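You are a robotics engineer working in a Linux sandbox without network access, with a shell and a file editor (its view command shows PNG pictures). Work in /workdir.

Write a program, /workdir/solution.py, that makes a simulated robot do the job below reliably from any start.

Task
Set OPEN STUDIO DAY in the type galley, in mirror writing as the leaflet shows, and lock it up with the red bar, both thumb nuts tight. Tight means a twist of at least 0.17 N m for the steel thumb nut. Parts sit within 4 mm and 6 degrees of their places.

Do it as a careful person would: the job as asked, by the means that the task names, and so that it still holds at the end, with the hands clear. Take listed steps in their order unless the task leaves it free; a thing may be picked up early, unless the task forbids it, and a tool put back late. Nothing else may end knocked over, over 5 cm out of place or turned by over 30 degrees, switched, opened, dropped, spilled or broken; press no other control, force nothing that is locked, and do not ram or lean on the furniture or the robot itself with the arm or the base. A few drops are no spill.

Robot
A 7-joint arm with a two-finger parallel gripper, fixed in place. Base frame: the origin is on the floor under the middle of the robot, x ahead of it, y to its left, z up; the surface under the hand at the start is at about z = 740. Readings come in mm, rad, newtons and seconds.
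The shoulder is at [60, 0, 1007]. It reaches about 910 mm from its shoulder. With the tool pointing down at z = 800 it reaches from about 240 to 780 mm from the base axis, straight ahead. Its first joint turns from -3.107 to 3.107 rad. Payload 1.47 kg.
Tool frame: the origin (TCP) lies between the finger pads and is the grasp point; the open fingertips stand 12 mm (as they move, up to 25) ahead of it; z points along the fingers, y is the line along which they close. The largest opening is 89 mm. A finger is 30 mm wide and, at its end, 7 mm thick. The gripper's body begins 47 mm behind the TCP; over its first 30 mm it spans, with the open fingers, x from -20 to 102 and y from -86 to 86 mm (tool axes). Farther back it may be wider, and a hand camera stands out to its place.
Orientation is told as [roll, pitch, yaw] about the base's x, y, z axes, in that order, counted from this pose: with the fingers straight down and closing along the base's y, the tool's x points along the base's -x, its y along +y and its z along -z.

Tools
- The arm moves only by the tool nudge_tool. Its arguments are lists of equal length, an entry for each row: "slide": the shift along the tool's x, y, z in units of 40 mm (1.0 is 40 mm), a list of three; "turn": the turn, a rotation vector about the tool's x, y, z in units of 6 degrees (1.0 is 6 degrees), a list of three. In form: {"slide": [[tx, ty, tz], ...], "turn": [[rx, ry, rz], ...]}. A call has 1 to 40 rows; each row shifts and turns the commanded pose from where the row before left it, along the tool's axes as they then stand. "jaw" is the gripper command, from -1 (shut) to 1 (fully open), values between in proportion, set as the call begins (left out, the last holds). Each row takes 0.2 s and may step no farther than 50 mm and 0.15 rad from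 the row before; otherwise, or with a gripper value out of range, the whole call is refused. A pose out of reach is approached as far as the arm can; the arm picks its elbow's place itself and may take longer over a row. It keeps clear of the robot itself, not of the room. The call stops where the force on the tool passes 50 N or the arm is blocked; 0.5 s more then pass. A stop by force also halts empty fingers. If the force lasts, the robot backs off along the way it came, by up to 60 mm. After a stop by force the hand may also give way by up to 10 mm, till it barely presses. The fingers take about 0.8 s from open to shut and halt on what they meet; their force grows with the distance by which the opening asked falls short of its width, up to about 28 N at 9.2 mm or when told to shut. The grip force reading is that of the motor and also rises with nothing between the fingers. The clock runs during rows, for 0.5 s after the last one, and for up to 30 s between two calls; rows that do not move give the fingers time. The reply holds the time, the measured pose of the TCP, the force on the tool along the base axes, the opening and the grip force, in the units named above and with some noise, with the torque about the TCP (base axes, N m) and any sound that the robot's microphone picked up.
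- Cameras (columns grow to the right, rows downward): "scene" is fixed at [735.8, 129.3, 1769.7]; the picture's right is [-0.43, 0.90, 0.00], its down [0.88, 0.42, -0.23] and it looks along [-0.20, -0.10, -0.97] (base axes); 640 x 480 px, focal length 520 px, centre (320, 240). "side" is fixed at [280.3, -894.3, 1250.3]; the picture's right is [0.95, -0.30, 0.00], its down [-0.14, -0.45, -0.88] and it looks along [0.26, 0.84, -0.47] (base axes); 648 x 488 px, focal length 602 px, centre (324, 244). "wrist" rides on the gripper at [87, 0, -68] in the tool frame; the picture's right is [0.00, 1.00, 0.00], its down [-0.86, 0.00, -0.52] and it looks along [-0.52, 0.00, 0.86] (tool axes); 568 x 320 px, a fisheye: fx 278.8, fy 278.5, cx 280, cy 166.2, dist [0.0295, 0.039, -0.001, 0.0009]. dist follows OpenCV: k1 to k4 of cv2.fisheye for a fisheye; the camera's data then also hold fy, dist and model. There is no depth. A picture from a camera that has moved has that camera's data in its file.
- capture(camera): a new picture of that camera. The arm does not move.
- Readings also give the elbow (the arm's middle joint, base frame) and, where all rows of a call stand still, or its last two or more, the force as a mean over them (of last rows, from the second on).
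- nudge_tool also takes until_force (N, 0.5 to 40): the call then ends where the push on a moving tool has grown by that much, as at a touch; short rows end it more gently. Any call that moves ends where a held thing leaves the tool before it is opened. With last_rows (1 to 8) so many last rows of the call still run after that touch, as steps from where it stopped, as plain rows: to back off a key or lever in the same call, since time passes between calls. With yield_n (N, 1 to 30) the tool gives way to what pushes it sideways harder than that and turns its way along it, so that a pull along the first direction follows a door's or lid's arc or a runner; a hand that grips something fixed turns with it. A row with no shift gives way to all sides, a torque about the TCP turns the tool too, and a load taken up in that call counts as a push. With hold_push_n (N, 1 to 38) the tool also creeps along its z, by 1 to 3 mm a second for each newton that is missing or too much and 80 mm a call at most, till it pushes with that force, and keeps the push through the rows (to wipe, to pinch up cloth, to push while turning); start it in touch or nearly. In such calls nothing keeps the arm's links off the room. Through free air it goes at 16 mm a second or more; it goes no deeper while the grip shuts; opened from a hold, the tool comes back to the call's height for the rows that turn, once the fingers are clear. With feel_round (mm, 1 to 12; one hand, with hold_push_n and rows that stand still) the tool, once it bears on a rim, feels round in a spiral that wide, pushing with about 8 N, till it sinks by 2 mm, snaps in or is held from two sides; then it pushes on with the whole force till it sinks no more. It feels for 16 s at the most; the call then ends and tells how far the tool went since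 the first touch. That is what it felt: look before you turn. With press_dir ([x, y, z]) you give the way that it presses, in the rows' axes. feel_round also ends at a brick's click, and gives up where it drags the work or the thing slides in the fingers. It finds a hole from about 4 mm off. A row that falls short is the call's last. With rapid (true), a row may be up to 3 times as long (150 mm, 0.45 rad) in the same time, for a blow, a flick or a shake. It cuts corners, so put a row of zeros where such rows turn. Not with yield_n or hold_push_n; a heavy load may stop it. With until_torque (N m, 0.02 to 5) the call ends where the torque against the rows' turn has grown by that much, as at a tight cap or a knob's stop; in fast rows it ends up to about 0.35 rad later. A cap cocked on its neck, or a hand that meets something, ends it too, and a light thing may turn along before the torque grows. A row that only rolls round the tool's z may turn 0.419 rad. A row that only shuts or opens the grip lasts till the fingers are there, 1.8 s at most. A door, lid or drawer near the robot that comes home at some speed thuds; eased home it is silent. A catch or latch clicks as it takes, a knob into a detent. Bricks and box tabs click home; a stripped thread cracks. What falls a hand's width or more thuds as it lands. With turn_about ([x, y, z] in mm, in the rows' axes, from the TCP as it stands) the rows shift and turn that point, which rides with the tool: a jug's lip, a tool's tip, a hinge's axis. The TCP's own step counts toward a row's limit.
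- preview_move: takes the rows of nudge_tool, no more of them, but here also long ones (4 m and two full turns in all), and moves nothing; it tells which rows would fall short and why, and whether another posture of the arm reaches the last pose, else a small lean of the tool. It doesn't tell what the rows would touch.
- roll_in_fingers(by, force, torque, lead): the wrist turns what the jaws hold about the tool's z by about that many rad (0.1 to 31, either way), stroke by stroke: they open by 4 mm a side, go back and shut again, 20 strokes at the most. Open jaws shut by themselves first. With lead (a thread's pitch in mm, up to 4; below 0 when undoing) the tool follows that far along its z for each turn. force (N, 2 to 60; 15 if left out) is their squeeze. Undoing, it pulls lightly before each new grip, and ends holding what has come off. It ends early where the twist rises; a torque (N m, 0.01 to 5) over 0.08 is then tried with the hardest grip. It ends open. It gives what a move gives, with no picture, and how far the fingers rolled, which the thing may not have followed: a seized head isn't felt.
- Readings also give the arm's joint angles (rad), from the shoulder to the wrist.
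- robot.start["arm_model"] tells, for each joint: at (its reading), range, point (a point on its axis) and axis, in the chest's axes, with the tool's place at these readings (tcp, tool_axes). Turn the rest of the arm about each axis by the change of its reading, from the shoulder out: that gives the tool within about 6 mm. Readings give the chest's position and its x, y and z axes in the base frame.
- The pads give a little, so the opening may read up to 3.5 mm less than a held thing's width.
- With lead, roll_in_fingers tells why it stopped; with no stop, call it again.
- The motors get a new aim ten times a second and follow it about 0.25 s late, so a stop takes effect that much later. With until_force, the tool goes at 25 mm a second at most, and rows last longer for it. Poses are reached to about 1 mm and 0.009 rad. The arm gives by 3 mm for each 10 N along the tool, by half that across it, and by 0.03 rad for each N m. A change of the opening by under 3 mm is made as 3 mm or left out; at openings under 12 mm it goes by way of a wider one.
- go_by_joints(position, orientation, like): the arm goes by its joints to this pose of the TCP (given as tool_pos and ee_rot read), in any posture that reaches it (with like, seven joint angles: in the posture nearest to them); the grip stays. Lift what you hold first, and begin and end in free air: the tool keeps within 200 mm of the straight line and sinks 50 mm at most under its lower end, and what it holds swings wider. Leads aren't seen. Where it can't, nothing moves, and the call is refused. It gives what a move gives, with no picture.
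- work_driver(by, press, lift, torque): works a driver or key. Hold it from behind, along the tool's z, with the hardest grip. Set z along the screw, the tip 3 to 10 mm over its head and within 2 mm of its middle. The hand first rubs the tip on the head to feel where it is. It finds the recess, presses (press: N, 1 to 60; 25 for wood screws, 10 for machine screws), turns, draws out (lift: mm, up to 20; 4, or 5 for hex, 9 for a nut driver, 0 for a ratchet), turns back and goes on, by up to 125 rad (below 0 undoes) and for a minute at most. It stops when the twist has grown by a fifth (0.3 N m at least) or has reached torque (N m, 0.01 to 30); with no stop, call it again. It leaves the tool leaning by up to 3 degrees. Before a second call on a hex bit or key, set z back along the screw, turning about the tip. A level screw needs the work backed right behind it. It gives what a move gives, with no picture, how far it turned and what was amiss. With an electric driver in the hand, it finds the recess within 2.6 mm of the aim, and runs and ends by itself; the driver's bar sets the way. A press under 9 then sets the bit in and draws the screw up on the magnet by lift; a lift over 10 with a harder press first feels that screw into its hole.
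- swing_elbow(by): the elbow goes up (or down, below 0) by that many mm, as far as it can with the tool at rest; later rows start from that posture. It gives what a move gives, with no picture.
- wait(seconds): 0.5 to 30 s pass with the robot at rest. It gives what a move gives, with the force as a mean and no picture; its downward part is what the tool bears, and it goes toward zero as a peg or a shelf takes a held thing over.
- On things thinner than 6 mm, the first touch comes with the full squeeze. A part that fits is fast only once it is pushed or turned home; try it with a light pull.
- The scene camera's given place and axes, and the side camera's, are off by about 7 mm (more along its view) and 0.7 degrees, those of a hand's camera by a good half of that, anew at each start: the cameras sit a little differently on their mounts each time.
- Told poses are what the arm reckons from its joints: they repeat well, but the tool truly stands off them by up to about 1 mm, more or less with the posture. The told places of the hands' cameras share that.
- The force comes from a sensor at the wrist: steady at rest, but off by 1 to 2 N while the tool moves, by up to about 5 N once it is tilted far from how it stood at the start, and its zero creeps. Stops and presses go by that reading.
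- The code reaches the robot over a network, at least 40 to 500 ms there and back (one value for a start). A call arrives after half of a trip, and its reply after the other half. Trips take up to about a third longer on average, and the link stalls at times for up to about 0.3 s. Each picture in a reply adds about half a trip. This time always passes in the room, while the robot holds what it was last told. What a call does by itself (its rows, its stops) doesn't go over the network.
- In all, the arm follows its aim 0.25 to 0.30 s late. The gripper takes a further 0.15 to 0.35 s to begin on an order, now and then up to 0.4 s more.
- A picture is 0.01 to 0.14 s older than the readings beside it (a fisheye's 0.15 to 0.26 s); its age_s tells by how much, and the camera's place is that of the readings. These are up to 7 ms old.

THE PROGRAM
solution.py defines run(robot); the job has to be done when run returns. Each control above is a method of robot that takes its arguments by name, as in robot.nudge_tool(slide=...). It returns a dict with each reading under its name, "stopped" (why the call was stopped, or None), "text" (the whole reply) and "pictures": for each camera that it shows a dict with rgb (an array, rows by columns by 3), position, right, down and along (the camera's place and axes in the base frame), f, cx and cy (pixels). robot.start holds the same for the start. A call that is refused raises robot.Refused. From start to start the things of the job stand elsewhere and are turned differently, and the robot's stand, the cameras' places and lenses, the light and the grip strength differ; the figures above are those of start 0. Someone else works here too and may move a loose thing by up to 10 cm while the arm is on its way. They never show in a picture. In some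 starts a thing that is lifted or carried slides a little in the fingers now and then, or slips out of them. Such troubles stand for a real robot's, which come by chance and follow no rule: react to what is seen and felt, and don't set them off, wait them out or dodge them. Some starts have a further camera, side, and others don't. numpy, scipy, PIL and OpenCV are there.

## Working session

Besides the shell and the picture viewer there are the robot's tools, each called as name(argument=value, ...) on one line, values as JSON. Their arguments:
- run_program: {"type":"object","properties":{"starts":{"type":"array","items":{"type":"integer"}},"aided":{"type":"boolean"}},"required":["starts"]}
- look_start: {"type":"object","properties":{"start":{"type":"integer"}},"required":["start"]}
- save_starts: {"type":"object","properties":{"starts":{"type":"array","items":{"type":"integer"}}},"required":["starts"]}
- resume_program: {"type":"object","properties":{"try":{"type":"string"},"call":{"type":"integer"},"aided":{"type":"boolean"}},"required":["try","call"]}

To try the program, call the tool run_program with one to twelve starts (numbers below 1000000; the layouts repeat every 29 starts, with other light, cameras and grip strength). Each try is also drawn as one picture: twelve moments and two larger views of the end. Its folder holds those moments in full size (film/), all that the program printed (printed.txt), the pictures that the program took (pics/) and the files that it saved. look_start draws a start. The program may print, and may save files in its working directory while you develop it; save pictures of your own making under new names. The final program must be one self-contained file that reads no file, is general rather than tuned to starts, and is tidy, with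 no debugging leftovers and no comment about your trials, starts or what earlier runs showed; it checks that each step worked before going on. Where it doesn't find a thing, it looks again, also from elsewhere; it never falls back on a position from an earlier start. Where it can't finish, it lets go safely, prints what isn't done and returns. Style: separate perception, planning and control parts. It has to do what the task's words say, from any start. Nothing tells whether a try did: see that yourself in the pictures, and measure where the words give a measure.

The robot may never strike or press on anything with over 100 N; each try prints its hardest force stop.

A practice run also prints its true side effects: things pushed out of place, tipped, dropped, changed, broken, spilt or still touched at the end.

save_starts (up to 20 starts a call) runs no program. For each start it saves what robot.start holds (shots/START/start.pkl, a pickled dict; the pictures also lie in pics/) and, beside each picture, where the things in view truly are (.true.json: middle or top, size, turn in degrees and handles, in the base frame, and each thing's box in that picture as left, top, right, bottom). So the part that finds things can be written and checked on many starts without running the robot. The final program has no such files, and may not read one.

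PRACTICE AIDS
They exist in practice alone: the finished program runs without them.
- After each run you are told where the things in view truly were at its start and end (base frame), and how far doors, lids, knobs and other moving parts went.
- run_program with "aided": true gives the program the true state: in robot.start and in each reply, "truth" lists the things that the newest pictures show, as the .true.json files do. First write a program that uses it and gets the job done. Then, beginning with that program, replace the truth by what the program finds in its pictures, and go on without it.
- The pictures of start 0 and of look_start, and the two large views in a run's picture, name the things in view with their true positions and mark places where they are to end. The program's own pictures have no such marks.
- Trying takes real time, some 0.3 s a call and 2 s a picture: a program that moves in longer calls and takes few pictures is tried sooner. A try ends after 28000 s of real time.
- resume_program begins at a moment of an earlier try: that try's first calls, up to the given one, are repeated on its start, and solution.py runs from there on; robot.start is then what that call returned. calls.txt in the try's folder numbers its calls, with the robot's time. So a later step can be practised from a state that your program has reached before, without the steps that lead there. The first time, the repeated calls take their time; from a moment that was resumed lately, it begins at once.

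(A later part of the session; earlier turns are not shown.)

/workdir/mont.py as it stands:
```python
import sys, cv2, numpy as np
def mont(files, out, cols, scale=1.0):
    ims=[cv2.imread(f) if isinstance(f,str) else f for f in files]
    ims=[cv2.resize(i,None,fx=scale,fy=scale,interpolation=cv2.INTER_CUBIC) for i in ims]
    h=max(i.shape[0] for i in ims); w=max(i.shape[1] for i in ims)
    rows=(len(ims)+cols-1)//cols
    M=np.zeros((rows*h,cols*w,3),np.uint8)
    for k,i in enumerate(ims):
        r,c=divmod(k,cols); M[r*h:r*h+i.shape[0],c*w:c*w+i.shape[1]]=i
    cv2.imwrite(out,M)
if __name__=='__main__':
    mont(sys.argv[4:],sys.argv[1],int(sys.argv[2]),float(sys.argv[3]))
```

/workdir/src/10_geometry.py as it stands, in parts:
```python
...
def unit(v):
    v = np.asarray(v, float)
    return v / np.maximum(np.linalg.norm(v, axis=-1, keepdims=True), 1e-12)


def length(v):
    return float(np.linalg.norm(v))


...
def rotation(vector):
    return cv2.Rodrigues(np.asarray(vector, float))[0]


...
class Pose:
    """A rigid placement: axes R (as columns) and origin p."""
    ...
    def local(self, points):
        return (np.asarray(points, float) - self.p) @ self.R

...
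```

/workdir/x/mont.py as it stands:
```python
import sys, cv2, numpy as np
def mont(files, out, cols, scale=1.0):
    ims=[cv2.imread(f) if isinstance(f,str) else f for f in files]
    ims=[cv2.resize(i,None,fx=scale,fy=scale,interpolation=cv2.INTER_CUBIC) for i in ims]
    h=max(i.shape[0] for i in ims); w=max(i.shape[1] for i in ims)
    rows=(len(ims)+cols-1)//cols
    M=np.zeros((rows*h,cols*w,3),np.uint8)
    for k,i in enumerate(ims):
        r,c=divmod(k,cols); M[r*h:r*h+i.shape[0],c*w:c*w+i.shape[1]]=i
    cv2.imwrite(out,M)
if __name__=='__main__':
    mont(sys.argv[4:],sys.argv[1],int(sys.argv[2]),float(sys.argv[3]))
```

View /workdir/v/a.png

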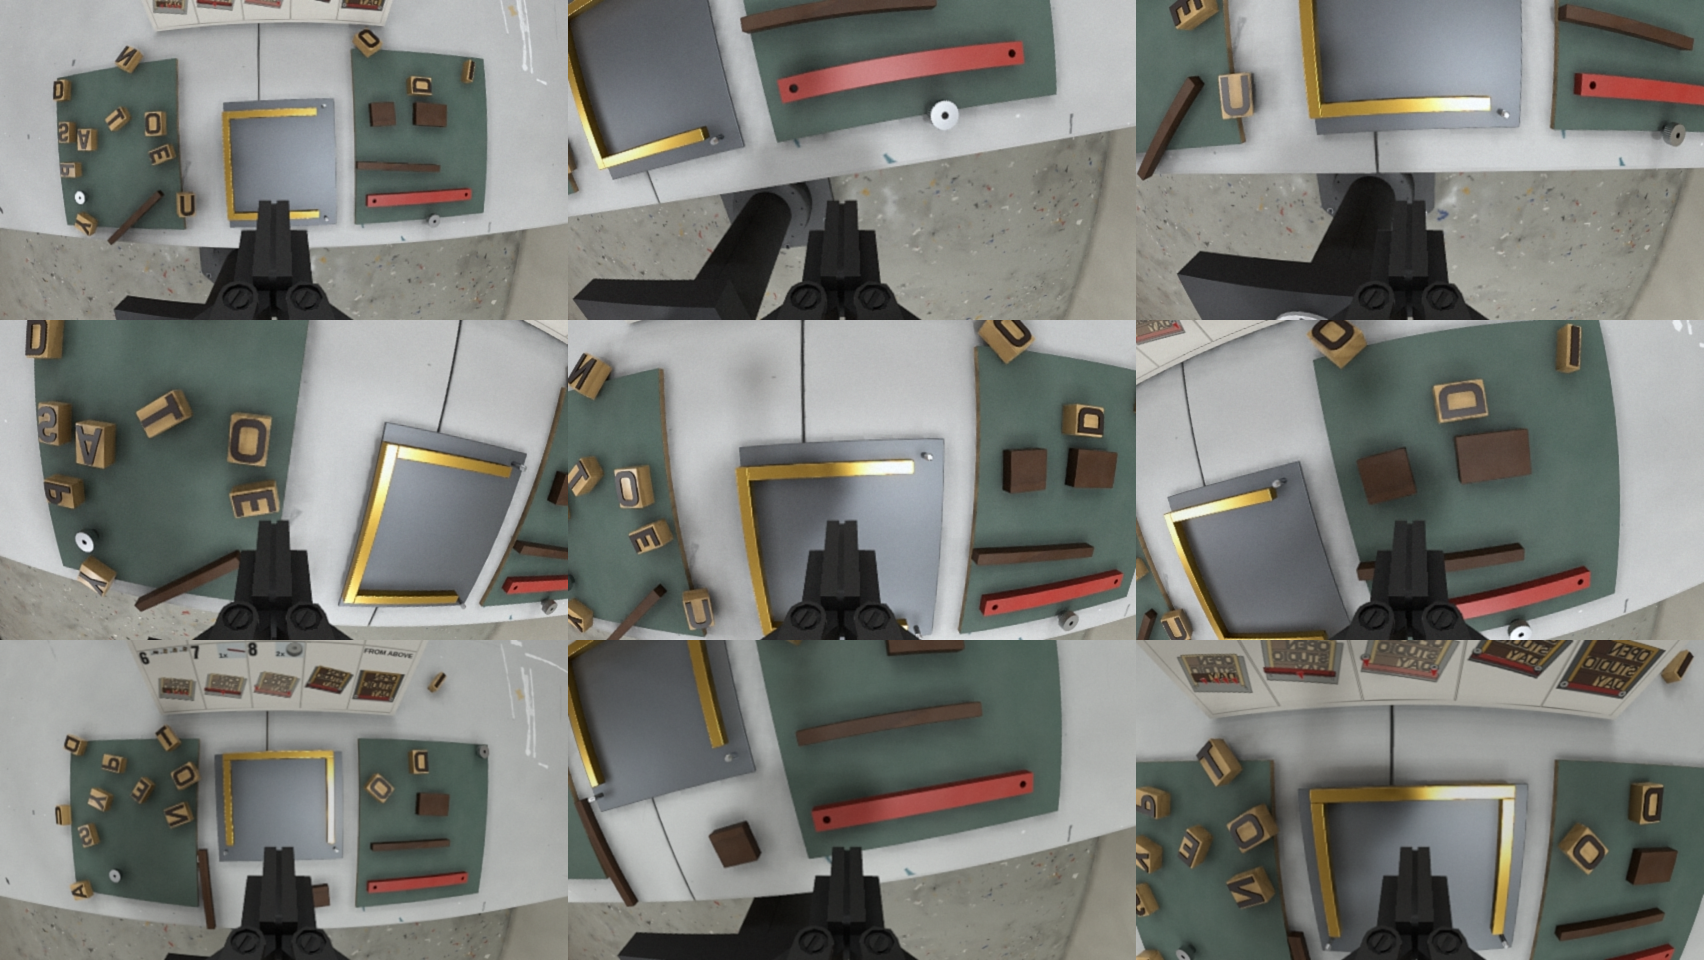

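```bash
cd /workdir && cat > src/20_solids.py <<'E'
# =============================================================================
# Solid models: what a part looks like from any side
# =============================================================================

ANY, WOOD, INK, BROWN, RED, BRASS, MAT, PALE, HOLE = range(9)

EDGE = np.dtype([("point", float, 3), ("along", float, 3), ("face", float, 3), ("other", float, 3),
                 ("margin", float), ("inner", int), ("outer", int), ("weight", float)])


def edge_samples(points, face, into_face, other, inner, outer=ANY, margin=0.0, weight=1.0):
    """Points on a border of a face. They show where both `face` and `other` face the eye."""
    samples = np.zeros(len(points), EDGE)
    samples["point"], samples["face"], samples["other"] = points, face, other
    samples["along"] = np.cross(face, into_face)
    samples["margin"], samples["inner"], samples["outer"] = margin, inner, outer
    samples["weight"] = weight
    return samples


def corner_samples(points, a, b, material, crease=0.5):
    """A right-angled edge between faces a and b: as an outline of either, or as a crease."""
    return [edge_samples(points, a, -b, -b, material), edge_samples(points, b, -a, -a, material),
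            edge_samples(points, a, -b, b, material, material, 0.2, crease)]


def spaced(low, high, spacing):
    count = max(2, round((high - low) / spacing))
    return low + (high - low) * (np.arange(count) + 1) / (count + 1)


def ring(count):
    angles = np.arange(count) * math.tau / count
    return np.stack([np.cos(angles), np.sin(angles), np.zeros(count)], 1)


def slab(origin, inverse, low, high):
    a, b = (low - origin) * inverse, (high - origin) * inverse
    return np.minimum(a, b), np.maximum(a, b)


class Block:
    def __init__(self, low, high, material=ANY):
        self.low, self.high = np.minimum(low, high).astype(float), np.maximum(low, high).astype(float)
        self.material = material

    def edges(self, spacing):
        found = []
        for i, j, k in ((0, 1, 2), (1, 2, 0), (2, 0, 1)):
            steps = spaced(self.low[i], self.high[i], spacing)
            for sj, sk in itertools.product((-1, 1), repeat=2):
                corner = np.zeros(3)
                corner[j] = self.high[j] if sj > 0 else self.low[j]
                corner[k] = self.high[k] if sk > 0 else self.low[k]
                found += corner_samples(corner + np.outer(steps, np.eye(3)[i]),
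                                        sj * np.eye(3)[j], sk * np.eye(3)[k], self.material)
        return found

    def trace(self, origin, ray):
        enter, leave = 0.0, np.inf
        for i in range(3):
            near, far = slab(origin[i], 1 / ray[i], float(self.low[i]), float(self.high[i]))
            enter, leave = np.maximum(enter, near), np.minimum(leave, far)
        return np.where(enter < leave, enter, np.inf)


class Drum:
    """An upright cylinder."""

    def __init__(self, x, y, radius, bottom, top, material=ANY):
        self.centre, self.radius, self.material = np.array([x, y, 0.0]), radius, material
        self.low = np.array([x - radius, y - radius, bottom])
        self.high = np.array([x + radius, y + radius, top])

    def edges(self, spacing):
        out = ring(max(12, round(math.tau * self.radius / spacing)))
        found = []
        for z, cap in ((self.low[2], -Z), (self.high[2], Z)):
            rim = self.centre + out * self.radius + z * Z
            found += corner_samples(rim, cap, out, self.material, crease=1.0)
        out = ring(40)
        before, after = (out @ rotation(Z * side * math.pi / 40) for side in (1, -1))
        for z in spaced(self.low[2], self.high[2], spacing):
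            side, round_it = self.centre + out * self.radius + z * Z, np.cross(Z, out)
            found += [edge_samples(side, after, round_it, -before, self.material),
                      edge_samples(side, before, -round_it, -after, self.material)]
        return found

    def trace(self, origin, ray):
        x, y = origin[0] - self.centre[0], origin[1] - self.centre[1]
        a, b = ray[0] ** 2 + ray[1] ** 2, x * ray[0] + y * ray[1]
        gap = b * b - a * (x * x + y * y - self.radius ** 2)
        root = np.sqrt(np.maximum(gap, 0))
        near, far = slab(origin[2], 1 / ray[2], self.low[2], self.high[2])
        enter, leave = np.maximum(near, (-b - root) / a), np.minimum(far, (-b + root) / a)
        return np.where((gap > 0) & (enter < leave) & (enter > 0), enter, np.inf)


class Relief:
    """A raised letter face. Its outlines run with the ink on their left."""

    material = INK
    CELL, CELLS = 0.25, 200

    def __init__(self, outlines, bottom, top):
        self.outlines = outlines
        corners = np.vstack(outlines)
        self.low, self.high = np.r_[corners.min(0), bottom], np.r_[corners.max(0), top]
        self.mask = np.zeros((self.CELLS, self.CELLS), np.uint8)
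        cv2.fillPoly(self.mask, [np.int32((line / self.CELL + self.CELLS / 2 - 0.5) * 16)
                                 for line in outlines], 1, shift=4)
        rows, columns = np.nonzero(self.mask)
        middle = (np.array([columns.mean(), rows.mean()]) + 0.5 - self.CELLS / 2) * self.CELL
        self.centroid = np.r_[middle, (bottom + top) / 2]

    def edges(self, spacing):
        found = []
        for line in self.outlines:
            sides = np.roll(line, -1, 0) - line
            ends = np.cumsum(np.linalg.norm(sides, axis=1))
            at = np.arange(spacing / 2, ends[-1], spacing * 0.7)
            side = np.searchsorted(ends, at)
            way = np.c_[unit(sides[side]), np.zeros(len(at))]
            points = np.c_[line[side] + sides[side], np.zeros(len(at))] - way * (ends[side] - at)[:, None]
            out = np.cross(way, Z)
            found += [edge_samples(points + self.high[2] * Z, Z, -out, -out, INK),
                      edge_samples(points + self.low[2] * Z, out, Z, Z, INK, WOOD)]
        return found

    def trace(self, origin, ray):
        enter, leave = 0.0, np.inf
        for i in range(3):
            near, far = slab(origin[i], 1 / ray[i], float(self.low[i]), float(self.high[i]))
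            enter, leave = np.maximum(enter, near), np.minimum(leave, far)
        hit = np.full(enter.shape, np.inf, enter.dtype)
        inside = enter < leave
        enter, leave = enter[inside], leave[inside]
        x, y, dx, dy = (np.broadcast_to(v, inside.shape)[inside] for v in (*origin[:2], *ray[:2]))
        first = np.full(enter.shape, np.inf)
        for share in (0.98, 0.66, 0.33, 0.02):
            depth = enter + (leave - enter) * share
            column = ((x + dx * depth) / self.CELL + self.CELLS / 2).astype(int)
            row = ((y + dy * depth) / self.CELL + self.CELLS / 2).astype(int)
            first = np.where(self.mask[row, column], depth, first)
        hit[inside] = first
        return hit


def hole_rim(x, y, z, radius, facing, weight=2.0):
    out = ring(14)
    return edge_samples(np.array([x, y, z]) + out * radius, facing, -out, facing, HOLE, ANY, 0.25, weight)


class Shape:
    """A rigid body made of solids, with optional extra edges such as the rims of holes."""

    def __init__(self, name, solids, marks=(), spacing=3.0):
        self.name, self.solids = name, solids
        self.low = np.min([solid.low for solid in solids], 0)
        self.high = np.max([solid.high for solid in solids], 0)
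        self.size = self.high - self.low
        self.corners = np.array(list(itertools.product(*zip(self.low, self.high))))
        self.radius = float(np.linalg.norm(self.corners, axis=1).max())
        outlines = [edge for solid in solids for edge in solid.edges(spacing)] if spacing else []
        self.edges = np.concatenate([np.zeros(0, EDGE), *outlines, *marks])

    def trace(self, origin, ray):
        """Distance to the first hit and its material, for rays in the body's own axes."""
        origin, ray = np.moveaxis(origin, -1, 0), np.moveaxis(ray, -1, 0) + 1e-9
        depth, material = np.inf, ANY
        for solid in self.solids:
            hit = solid.trace(origin, ray)
            material = np.where(hit < depth, solid.material, material)
            depth = np.minimum(depth, hit)
        return depth, material


E
cat > x/core0.py <<'E'
# bootstrap camera + edge matcher (gradient only) for measuring the parts
import sys,pickle,time
for f in ('00_head','10_geometry','20_solids'): exec(open(f'/workdir/src/{f}.py').read())
from mont import mont
np.set_printoptions(precision=2,suppress=True,linewidth=200)
class V0:
    def __init__(s,shot):
        p=shot['pic']; s.p=p; s.tag=shot['tag']; s.o=shot['o']
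        s.told=Pose(Rotation.from_matrix(np.array([p['right'],p['down'],p['along']]).T).as_matrix(),p['position']); s.fix=Pose(); s.mount=Pose()
        s.img=p['rgb'].astype('float32'); s.f=np.array([p['f'],p['fy']]); s.c=np.array([p['cx'],p['cy']])
    @property
    def pose(s): return s.told@s.fix@s.mount
    def lens(s,q):
        r=np.hypot(q[...,0],q[...,1]); th=np.arctan2(r,q[...,2]); k=s.p['dist']; t2=th*th
        return q[...,:2]*(th*(1+t2*(k[0]+t2*(k[1]+t2*(k[2]+t2*k[3]))))/np.maximum(r,1e-9))[...,None]*s.f+s.c
    def project(s,P): return s.lens(s.pose.local(P))
    def sample(s,uv): return cv2.remap(s.img,uv[...,0].astype('float32'),uv[...,1].astype('float32'),cv2.INTER_CUBIC,borderMode=cv2.BORDER_REPLICATE)
def visible(v,shape,pose,blockers=()):
    e=shape.edges; eye=pose.local(v.pose.p); d=eye-e['point']; L=np.linalg.norm(d,axis=1); d/=L[:,None]
    ok=((d*e['face']).sum(1)>e['margin'])&((d*e['other']).sum(1)>e['margin'])
    ok&=shape.trace(eye,-d)[0]>L-2.0
    for sh,ps in blockers: ok&=sh.trace(ps.local(v.pose.p),-d@pose.R.T@ps.R)[0]>L-0.5
    uv=v.project(pose(e['point'])); ok&=(uv[:,0]>5)&(uv[:,0]<562)&(uv[:,1]>5)&(uv[:,1]<314)
    return np.nonzero(ok)[0]
def match(v,shape,pose,reach,blockers=(),idx=None):
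    idx=visible(v,shape,pose,blockers) if idx is None else idx; e=shape.edges[idx]
    if len(idx)==0: return idx,np.zeros((0,2)),np.zeros((0,2)),np.zeros(0)
    uv=v.project(pose(e['point'])); t=unit(v.project(pose(e['point']+e['along']*0.1))-uv); n=np.c_[t[:,1],-t[:,0]]
    o=np.arange(-reach-1,reach+1.01,0.25)
    pr=sum(v.sample(uv[:,None]+o[:,None]*n[:,None]+k*t[:,None]) for k in(-1,0,1))/3
    g=np.linalg.norm(pr[:,8:]-pr[:,:-8],axis=2); oo=o[4:-4]
    k=np.argmax(g*np.exp(-0.5*(oo/reach)**2),1); r=np.arange(len(k))
    for _ in range(3):
        k=np.clip(k,1,len(oo)-2); k=k+np.argmax(np.c_[g[r,k-1],g[r,k],g[r,k+1]],1)-1
    ok=(k>0)&(k<len(oo)-1); k=np.clip(k,1,len(oo)-2)
    a,b,c=g[r,k-1],g[r,k],g[r,k+1]; d=oo[k]+0.125*(a-c)/np.minimum(a-2*b+c,-1e-6)*ok
    return idx,n,uv+n*d[:,None],ok*np.clip((b-6)/30,0,1)*e['weight']
def twist(x): return Pose(rotation(x[3:6]),x[:3])
def draw(v,items,z=2,g=0.7,box=None):
    im=cv2.resize((255*(v.p['rgb'][:,:,::-1]/255.)**g).astype('uint8'),None,fx=z,fy=z,interpolation=cv2.INTER_CUBIC)
    for sh,ps in items:
        for u in v.project(ps(sh.edges['point'][visible(v,sh,ps)])): cv2.circle(im,tuple(np.int32((u+.5)*z*8-4)),6,(255,0,255),-1,cv2.LINE_AA,3)
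    if box is not None:
        u=np.int32(v.project(np.array(box[0],float))*z); h=box[1]*z
        im=cv2.getRectSubPix(im,(2*h,2*h),(float(u[0]),float(u[1])))
    return im
E
cat > x/m1.py <<'E'
from core0 import *
S=pickle.load(open('../data/d0.pkl','rb')); T=S[0]['truth']
V=[V0(s) for s in S if s['cam']=='wrist']
# first: boxes with known truth -> mount
def box(n,s,cut=0): s=np.array(s); return Shape(n,[Block(-s/2,s/2-[0,0,cut])])
items=[]
for t in T:
    if 'galley' in t['name'] or t['tilt'] or ' n sort' in t['name']: continue
    items.append([t['name'],box(t['name'],t['size'],3 if 'letter' in t['name'] else 0),Pose(rotation(Z*math.radians(t['yaw'])),t['centre'][:2]+[sum(t['foot_top_z'])/2])])
from scipy.optimize import least_squares
use=[v for v in V if v.tag=='survey' or 'reglet' in v.tag or 'quad' in v.tag or 'letter' in v.tag]
x=np.zeros(6)
for reach in (9,7,5,3,2):
    M=[]
    for v in use:
        v.mount=twist(x)
        for n,sh,ps in items:
            if length(ps.p-v.pose.p)<330:
                idx=visible(v,sh,ps); idx=idx[sh.edges['margin'][idx]==0]
                i,nn,uv,w=match(v,sh,ps,reach,idx=idx)
                if len(i): M.append((v,v.told.local(ps(sh.edges['point'][i])),nn,uv,w))
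    Q=np.vstack([m[1] for m in M]);N=np.vstack([m[2] for m in M]);U=np.vstack([m[3] for m in M]);W=np.hstack([m[4] for m in M])
    f=lambda x:((V[0].lens(twist(x).local(Q))-U)*N).sum(1)*W
    x=least_squares(f,x,loss='cauchy',f_scale=reach/4,x_scale=[1,1,1,.005,.005,.005]).x; print(x[:3],np.degrees(x[3:]),np.median(abs(f(x))[W>.8]))
for v in V: v.mount=twist(x)
pickle.dump(x,open('m0.pkl','wb'))
def ortho(v,pose,w,h,res):
    X_,Y_=np.meshgrid(np.arange(-w,w,res),np.arange(h,-h,-res)); return v.sample(v.project(pose(np.stack([X_,Y_,0*X_],-1)))).clip(0,255).astype('uint8')[:,:,::-1]
G=[v for v in V if v.tag=='galley']
ims=[]
for v,z in ((G[5],742),(G[5],755)):
    im=ortho(v,Pose(rotation(Z*math.radians(-87)),[624,-93,z]),120,105,0.3).copy()
    for k in range(-120,120,10):
        cv2.line(im,(int((k+120)/.3),0),(int((k+120)/.3),700),(255,0,0) if k%50 else (0,0,255),1); cv2.line(im,(0,int((105-k)/.3)),(800,int((105-k)/.3)),(255,0,0) if k%50 else (0,0,255),1)
    ims.append(im)
mont(ims,'../v/a.png',2,1)
E
cd x; python3 m1.py
```

```text
[-1.55  0.68  1.35] [ 0.25 -0.21 -0.04] 1.5973825180784247
[-2.08  0.7   1.55] [ 0.26 -0.17 -0.03] 1.2770349991167902
[-2.3   0.64  1.58] [ 0.26 -0.14 -0.02] 1.134037914989653
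[-2.55  0.61  1.55] [ 0.27 -0.09 -0.02] 0.9418507322024163
[-2.64  0.52  1.5 ] [ 0.27 -0.08 -0.02] 0.7289110959048439
```

View /workdir/v/a.png

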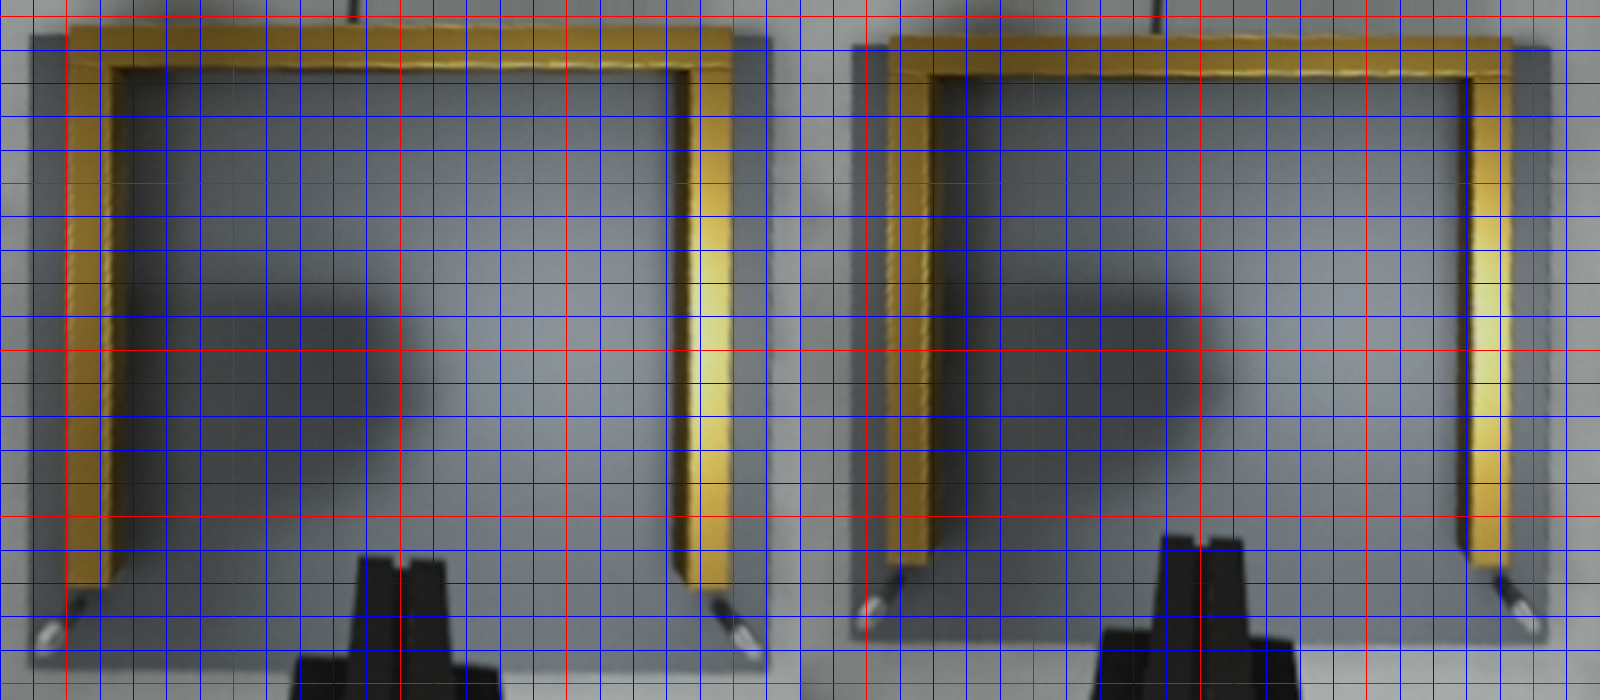

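```bash
cd /workdir && ls -la . src x data runs && cat src/00_head.py src/10_geometry.py src/20_solids.py
```

```text
.:
total 64
drwxr-xr-x 10 agent agent  4096 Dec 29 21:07 .
drwxr-xr-x 22 root  root   4096 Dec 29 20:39 ..
drwxr-xr-x  2 agent agent  4096 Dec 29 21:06 data
-rw-r--r--  1 agent agent   589 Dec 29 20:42 mont.py
drwxr-xr-x  2 agent agent  4096 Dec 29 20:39 pics
drwxr-xr-x 17 agent agent  4096 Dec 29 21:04 runs
drwxr-xr-x 34 agent agent  4096 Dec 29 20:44 shots
-rw-r--r--  1 agent agent 15104 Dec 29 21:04 solution.py
drwxr-xr-x  2 agent agent  4096 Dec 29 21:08 src
drwxr-xr-x  3 agent agent  4096 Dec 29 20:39 start0
drwxr-xr-x  2 agent agent  4096 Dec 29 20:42 v
drwxr-xr-x  2 agent agent  4096 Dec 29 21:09 x

data:
total 182284
drwxr-xr-x  2 agent agent     4096 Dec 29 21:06 .
drwxr-xr-x 10 agent agent     4096 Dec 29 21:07 ..
-rw-r--r--  1 agent agent 52548906 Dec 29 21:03 d0.pkl
-rw-r--r--  1 agent agent 14654181 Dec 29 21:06 d1.pkl
-rw-r--r--  1 agent agent 14654126 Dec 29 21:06 d19.pkl
-rw-r--r--  1 agent agent 14654193 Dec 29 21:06 d2.pkl
-rw-r--r--  1 agent agent 17400193 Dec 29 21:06 d20.pkl
-rw-r--r--  1 agent agent 14654185 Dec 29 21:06 d21.pkl
-rw-r--r--  1 agent agent 14654166 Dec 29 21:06 d24.pkl
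-rw-r--r--  1 agent agent 14654117 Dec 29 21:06 d26.pkl
-rw-r--r--  1 agent agent 14654229 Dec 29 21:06 d28.pkl
-rw-r--r--  1 agent agent 14104978 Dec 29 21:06 d4.pkl

runs:
total 68
drwxr-xr-x 17 agent agent 4096 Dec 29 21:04 .
drwxr-xr-x 10 agent agent 4096 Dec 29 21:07 ..
drwxr-xr-x  3 agent agent 4096 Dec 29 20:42 002_start1
drwxr-xr-x  4 agent agent 4096 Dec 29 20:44 004_start0
drwxr-xr-x  4 agent agent 4096 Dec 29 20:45 005_start0
drwxr-xr-x  4 agent agent 4096 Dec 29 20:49 006_start0
drwxr-xr-x  4 agent agent 4096 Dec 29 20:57 007_start0
drwxr-xr-x  4 agent agent 4096 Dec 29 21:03 008_start0
drwxr-xr-x  4 agent agent 4096 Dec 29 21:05 009_start1
drwxr-xr-x  4 agent agent 4096 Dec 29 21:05 009_start19
drwxr-xr-x  4 agent agent 4096 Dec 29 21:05 009_start2
drwxr-xr-x  4 agent agent 4096 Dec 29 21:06 009_start20
drwxr-xr-x  4 agent agent 4096 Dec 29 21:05 009_start21
drwxr-xr-x  4 agent agent 4096 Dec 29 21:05 009_start24
drwxr-xr-x  4 agent agent 4096 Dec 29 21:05 009_start26
drwxr-xr-x  4 agent agent 4096 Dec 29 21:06 009_start28
drwxr-xr-x  4 agent agent 4096 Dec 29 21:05 009_start4

src:
total 40
drwxr-xr-x  2 agent agent 4096 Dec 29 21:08 .
drwxr-xr-x 10 agent agent 4096 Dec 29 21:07 ..
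-rw-r--r--  1 agent agent  336 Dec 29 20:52 00_head.py
-rw-r--r--  1 agent agent 2560 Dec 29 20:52 10_geometry.py
-rw-r--r--  1 agent agent 8197 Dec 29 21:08 20_solids.py
-rw-r--r--  1 agent agent 3194 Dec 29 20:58 40_kinematics.py
-rw-r--r--  1 agent agent 4898 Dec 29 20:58 50_arm.py

x:
total 56
drwxr-xr-x  2 agent agent 4096 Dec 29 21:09 .
drwxr-xr-x 10 agent agent 4096 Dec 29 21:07 ..
-rw-r--r--  1 agent agent 4013 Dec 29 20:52 arm0.py
-rw-r--r--  1 agent agent 2870 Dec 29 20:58 arm1.py
-rw-r--r--  1 agent agent 1795 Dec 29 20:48 base.py
-rw-r--r--  1 agent agent 3009 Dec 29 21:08 core0.py
-rw-r--r--  1 agent agent  656 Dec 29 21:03 cv.py
-rw-r--r--  1 agent agent 1104 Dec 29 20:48 e1.py
-rw-r--r--  1 agent agent 1195 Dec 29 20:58 e2.py
-rw-r--r--  1 agent agent 1246 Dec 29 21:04 e3.py
-rw-r--r--  1 agent agent 1017 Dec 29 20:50 lay.py
-rw-r--r--  1 agent agent  196 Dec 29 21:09 m0.pkl
-rw-r--r--  1 agent agent 2053 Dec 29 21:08 m1.py
-rw-r--r--  1 agent agent  589 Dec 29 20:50 mont.py
"""Set OPEN STUDIO DAY in the type galley and lock it up with the red bar.

Lengths are in mm, angles in rad, forces in N, all in the robot's base frame
unless a name says otherwise.
"""

import itertools
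import math
from dataclasses import dataclass, field

import cv2
import numpy as np
from scipy.spatial.transform import Rotation


# =============================================================================
# Geometry
# =============================================================================

X, Y, Z = np.eye(3)
POINTING_DOWN = np.diag([-1.0, 1.0, -1.0])


def unit(v):
    v = np.asarray(v, float)
    return v / np.maximum(np.linalg.norm(v, axis=-1, keepdims=True), 1e-12)


def length(v):
    return float(np.linalg.norm(v))


def wrap(angle):
    return (angle + math.pi) % math.tau - math.pi


def rotation(vector):
    return cv2.Rodrigues(np.asarray(vector, float))[0]


def rotation_vector(matrix):
    return Rotation.from_matrix(matrix).as_rotvec()


def rotation_between(a, b):
    """The shortest rotation that takes direction a to direction b."""
    axis = np.cross(a, b)
    if length(axis) < 1e-9 and np.dot(a, b) < 0:
        return rotation(unit(np.cross(a, X if abs(a[0]) < 0.9 else Y)) * math.pi)
    return rotation(unit(axis) * math.atan2(length(axis), np.dot(a, b)))


def angle_between(a, b):
    return math.acos(np.clip(np.dot(unit(a), unit(b)), -1, 1))


def bearing(v):
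    return math.atan2(v[1], v[0])


def heading(angle):
    return np.array([math.cos(angle), math.sin(angle), 0.0])


class Pose:
    """A rigid placement: axes R (as columns) and origin p."""

    def __init__(self, R=None, p=(0, 0, 0)):
        self.R = np.eye(3) if R is None else np.array(R, float)
        self.p = np.array(p, float)

    def __matmul__(self, other):
        return Pose(self.R @ other.R, self.R @ other.p + self.p)

    def __call__(self, points):
        return np.asarray(points, float) @ self.R.T + self.p

    def inverse(self):
        return Pose(self.R.T, -self.R.T @ self.p)

    def local(self, points):
        return (np.asarray(points, float) - self.p) @ self.R

    def shifted(self, by):
        return Pose(self.R, self.p + by)

    def turned(self, vector, about=None):
        about = self.p if about is None else about
        turn = rotation(vector)
        return Pose(turn @ self.R, about + turn @ (self.p - about))

    def distance(self, other):
        """Separation from another pose, as (mm, rad)."""
        return length(self.p - other.p), length(rotation_vector(self.R.T @ other.R))


def tool_axes(yaw, lean=(0, 0, 0)):
    """Tool axes turned by yaw from the rest pose, then leant by a level rotation vector."""
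    return rotation(lean) @ rotation(Z * yaw) @ POINTING_DOWN


def yaw_and_lean(axes):
    lean = rotation_between(-Z, axes[:, 2])
    return bearing((lean.T @ axes @ POINTING_DOWN)[:, 0]), rotation_vector(lean)


# =============================================================================
# Solid models: what a part looks like from any side
# =============================================================================

ANY, WOOD, INK, BROWN, RED, BRASS, MAT, PALE, HOLE = range(9)

EDGE = np.dtype([("point", float, 3), ("along", float, 3), ("face", float, 3), ("other", float, 3),
                 ("margin", float), ("inner", int), ("outer", int), ("weight", float)])


def edge_samples(points, face, into_face, other, inner, outer=ANY, margin=0.0, weight=1.0):
    """Points on a border of a face. They show where both `face` and `other` face the eye."""
    samples = np.zeros(len(points), EDGE)
    samples["point"], samples["face"], samples["other"] = points, face, other
    samples["along"] = np.cross(face, into_face)
    samples["margin"], samples["inner"], samples["outer"] = margin, inner, outer
    samples["weight"] = weight
    return samples


def corner_samples(points, a, b, material, crease=0.5):
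    """A right-angled edge between faces a and b: as an outline of either, or as a crease."""
    return [edge_samples(points, a, -b, -b, material), edge_samples(points, b, -a, -a, material),
            edge_samples(points, a, -b, b, material, material, 0.2, crease)]


def spaced(low, high, spacing):
    count = max(2, round((high - low) / spacing))
    return low + (high - low) * (np.arange(count) + 1) / (count + 1)


def ring(count):
    angles = np.arange(count) * math.tau / count
    return np.stack([np.cos(angles), np.sin(angles), np.zeros(count)], 1)


def slab(origin, inverse, low, high):
    a, b = (low - origin) * inverse, (high - origin) * inverse
    return np.minimum(a, b), np.maximum(a, b)


class Block:
    def __init__(self, low, high, material=ANY):
        self.low, self.high = np.minimum(low, high).astype(float), np.maximum(low, high).astype(float)
        self.material = material

    def edges(self, spacing):
        found = []
        for i, j, k in ((0, 1, 2), (1, 2, 0), (2, 0, 1)):
            steps = spaced(self.low[i], self.high[i], spacing)
            for sj, sk in itertools.product((-1, 1), repeat=2):
                corner = np.zeros(3)
                corner[j] = self.high[j] if sj > 0 else self.low[j]
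                corner[k] = self.high[k] if sk > 0 else self.low[k]
                found += corner_samples(corner + np.outer(steps, np.eye(3)[i]),
                                        sj * np.eye(3)[j], sk * np.eye(3)[k], self.material)
        return found

    def trace(self, origin, ray):
        enter, leave = 0.0, np.inf
        for i in range(3):
            near, far = slab(origin[i], 1 / ray[i], float(self.low[i]), float(self.high[i]))
            enter, leave = np.maximum(enter, near), np.minimum(leave, far)
        return np.where(enter < leave, enter, np.inf)


class Drum:
    """An upright cylinder."""

    def __init__(self, x, y, radius, bottom, top, material=ANY):
        self.centre, self.radius, self.material = np.array([x, y, 0.0]), radius, material
        self.low = np.array([x - radius, y - radius, bottom])
        self.high = np.array([x + radius, y + radius, top])

    def edges(self, spacing):
        out = ring(max(12, round(math.tau * self.radius / spacing)))
        found = []
        for z, cap in ((self.low[2], -Z), (self.high[2], Z)):
            rim = self.centre + out * self.radius + z * Z
            found += corner_samples(rim, cap, out, self.material, crease=1.0)
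        out = ring(40)
        before, after = (out @ rotation(Z * side * math.pi / 40) for side in (1, -1))
        for z in spaced(self.low[2], self.high[2], spacing):
            side, round_it = self.centre + out * self.radius + z * Z, np.cross(Z, out)
            found += [edge_samples(side, after, round_it, -before, self.material),
                      edge_samples(side, before, -round_it, -after, self.material)]
        return found

    def trace(self, origin, ray):
        x, y = origin[0] - self.centre[0], origin[1] - self.centre[1]
        a, b = ray[0] ** 2 + ray[1] ** 2, x * ray[0] + y * ray[1]
        gap = b * b - a * (x * x + y * y - self.radius ** 2)
        root = np.sqrt(np.maximum(gap, 0))
        near, far = slab(origin[2], 1 / ray[2], self.low[2], self.high[2])
        enter, leave = np.maximum(near, (-b - root) / a), np.minimum(far, (-b + root) / a)
        return np.where((gap > 0) & (enter < leave) & (enter > 0), enter, np.inf)


class Relief:
    """A raised letter face. Its outlines run with the ink on their left."""

    material = INK
    CELL, CELLS = 0.25, 200

    def __init__(self, outlines, bottom, top):
        self.outlines = outlines
        corners = np.vstack(outlines)
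        self.low, self.high = np.r_[corners.min(0), bottom], np.r_[corners.max(0), top]
        self.mask = np.zeros((self.CELLS, self.CELLS), np.uint8)
        cv2.fillPoly(self.mask, [np.int32((line / self.CELL + self.CELLS / 2 - 0.5) * 16)
                                 for line in outlines], 1, shift=4)
        rows, columns = np.nonzero(self.mask)
        middle = (np.array([columns.mean(), rows.mean()]) + 0.5 - self.CELLS / 2) * self.CELL
        self.centroid = np.r_[middle, (bottom + top) / 2]

    def edges(self, spacing):
        found = []
        for line in self.outlines:
            sides = np.roll(line, -1, 0) - line
            ends = np.cumsum(np.linalg.norm(sides, axis=1))
            at = np.arange(spacing / 2, ends[-1], spacing * 0.7)
            side = np.searchsorted(ends, at)
            way = np.c_[unit(sides[side]), np.zeros(len(at))]
            points = np.c_[line[side] + sides[side], np.zeros(len(at))] - way * (ends[side] - at)[:, None]
            out = np.cross(way, Z)
            found += [edge_samples(points + self.high[2] * Z, Z, -out, -out, INK),
                      edge_samples(points + self.low[2] * Z, out, Z, Z, INK, WOOD)]
        return found

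    def trace(self, origin, ray):
        enter, leave = 0.0, np.inf
        for i in range(3):
            near, far = slab(origin[i], 1 / ray[i], float(self.low[i]), float(self.high[i]))
            enter, leave = np.maximum(enter, near), np.minimum(leave, far)
        hit = np.full(enter.shape, np.inf, enter.dtype)
        inside = enter < leave
        enter, leave = enter[inside], leave[inside]
        x, y, dx, dy = (np.broadcast_to(v, inside.shape)[inside] for v in (*origin[:2], *ray[:2]))
        first = np.full(enter.shape, np.inf)
        for share in (0.98, 0.66, 0.33, 0.02):
            depth = enter + (leave - enter) * share
            column = ((x + dx * depth) / self.CELL + self.CELLS / 2).astype(int)
            row = ((y + dy * depth) / self.CELL + self.CELLS / 2).astype(int)
            first = np.where(self.mask[row, column], depth, first)
        hit[inside] = first
        return hit


def hole_rim(x, y, z, radius, facing, weight=2.0):
    out = ring(14)
    return edge_samples(np.array([x, y, z]) + out * radius, facing, -out, facing, HOLE, ANY, 0.25, weight)


class Shape:
    """A rigid body made of solids, with optional extra edges such as the rims of holes."""

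    def __init__(self, name, solids, marks=(), spacing=3.0):
        self.name, self.solids = name, solids
        self.low = np.min([solid.low for solid in solids], 0)
        self.high = np.max([solid.high for solid in solids], 0)
        self.size = self.high - self.low
        self.corners = np.array(list(itertools.product(*zip(self.low, self.high))))
        self.radius = float(np.linalg.norm(self.corners, axis=1).max())
        outlines = [edge for solid in solids for edge in solid.edges(spacing)] if spacing else []
        self.edges = np.concatenate([np.zeros(0, EDGE), *outlines, *marks])

    def trace(self, origin, ray):
        """Distance to the first hit and its material, for rays in the body's own axes."""
        origin, ray = np.moveaxis(origin, -1, 0), np.moveaxis(ray, -1, 0) + 1e-9
        depth, material = np.inf, ANY
        for solid in self.solids:
            hit = solid.trace(origin, ray)
            material = np.where(hit < depth, solid.material, material)
            depth = np.minimum(depth, hit)
        return depth, material
```

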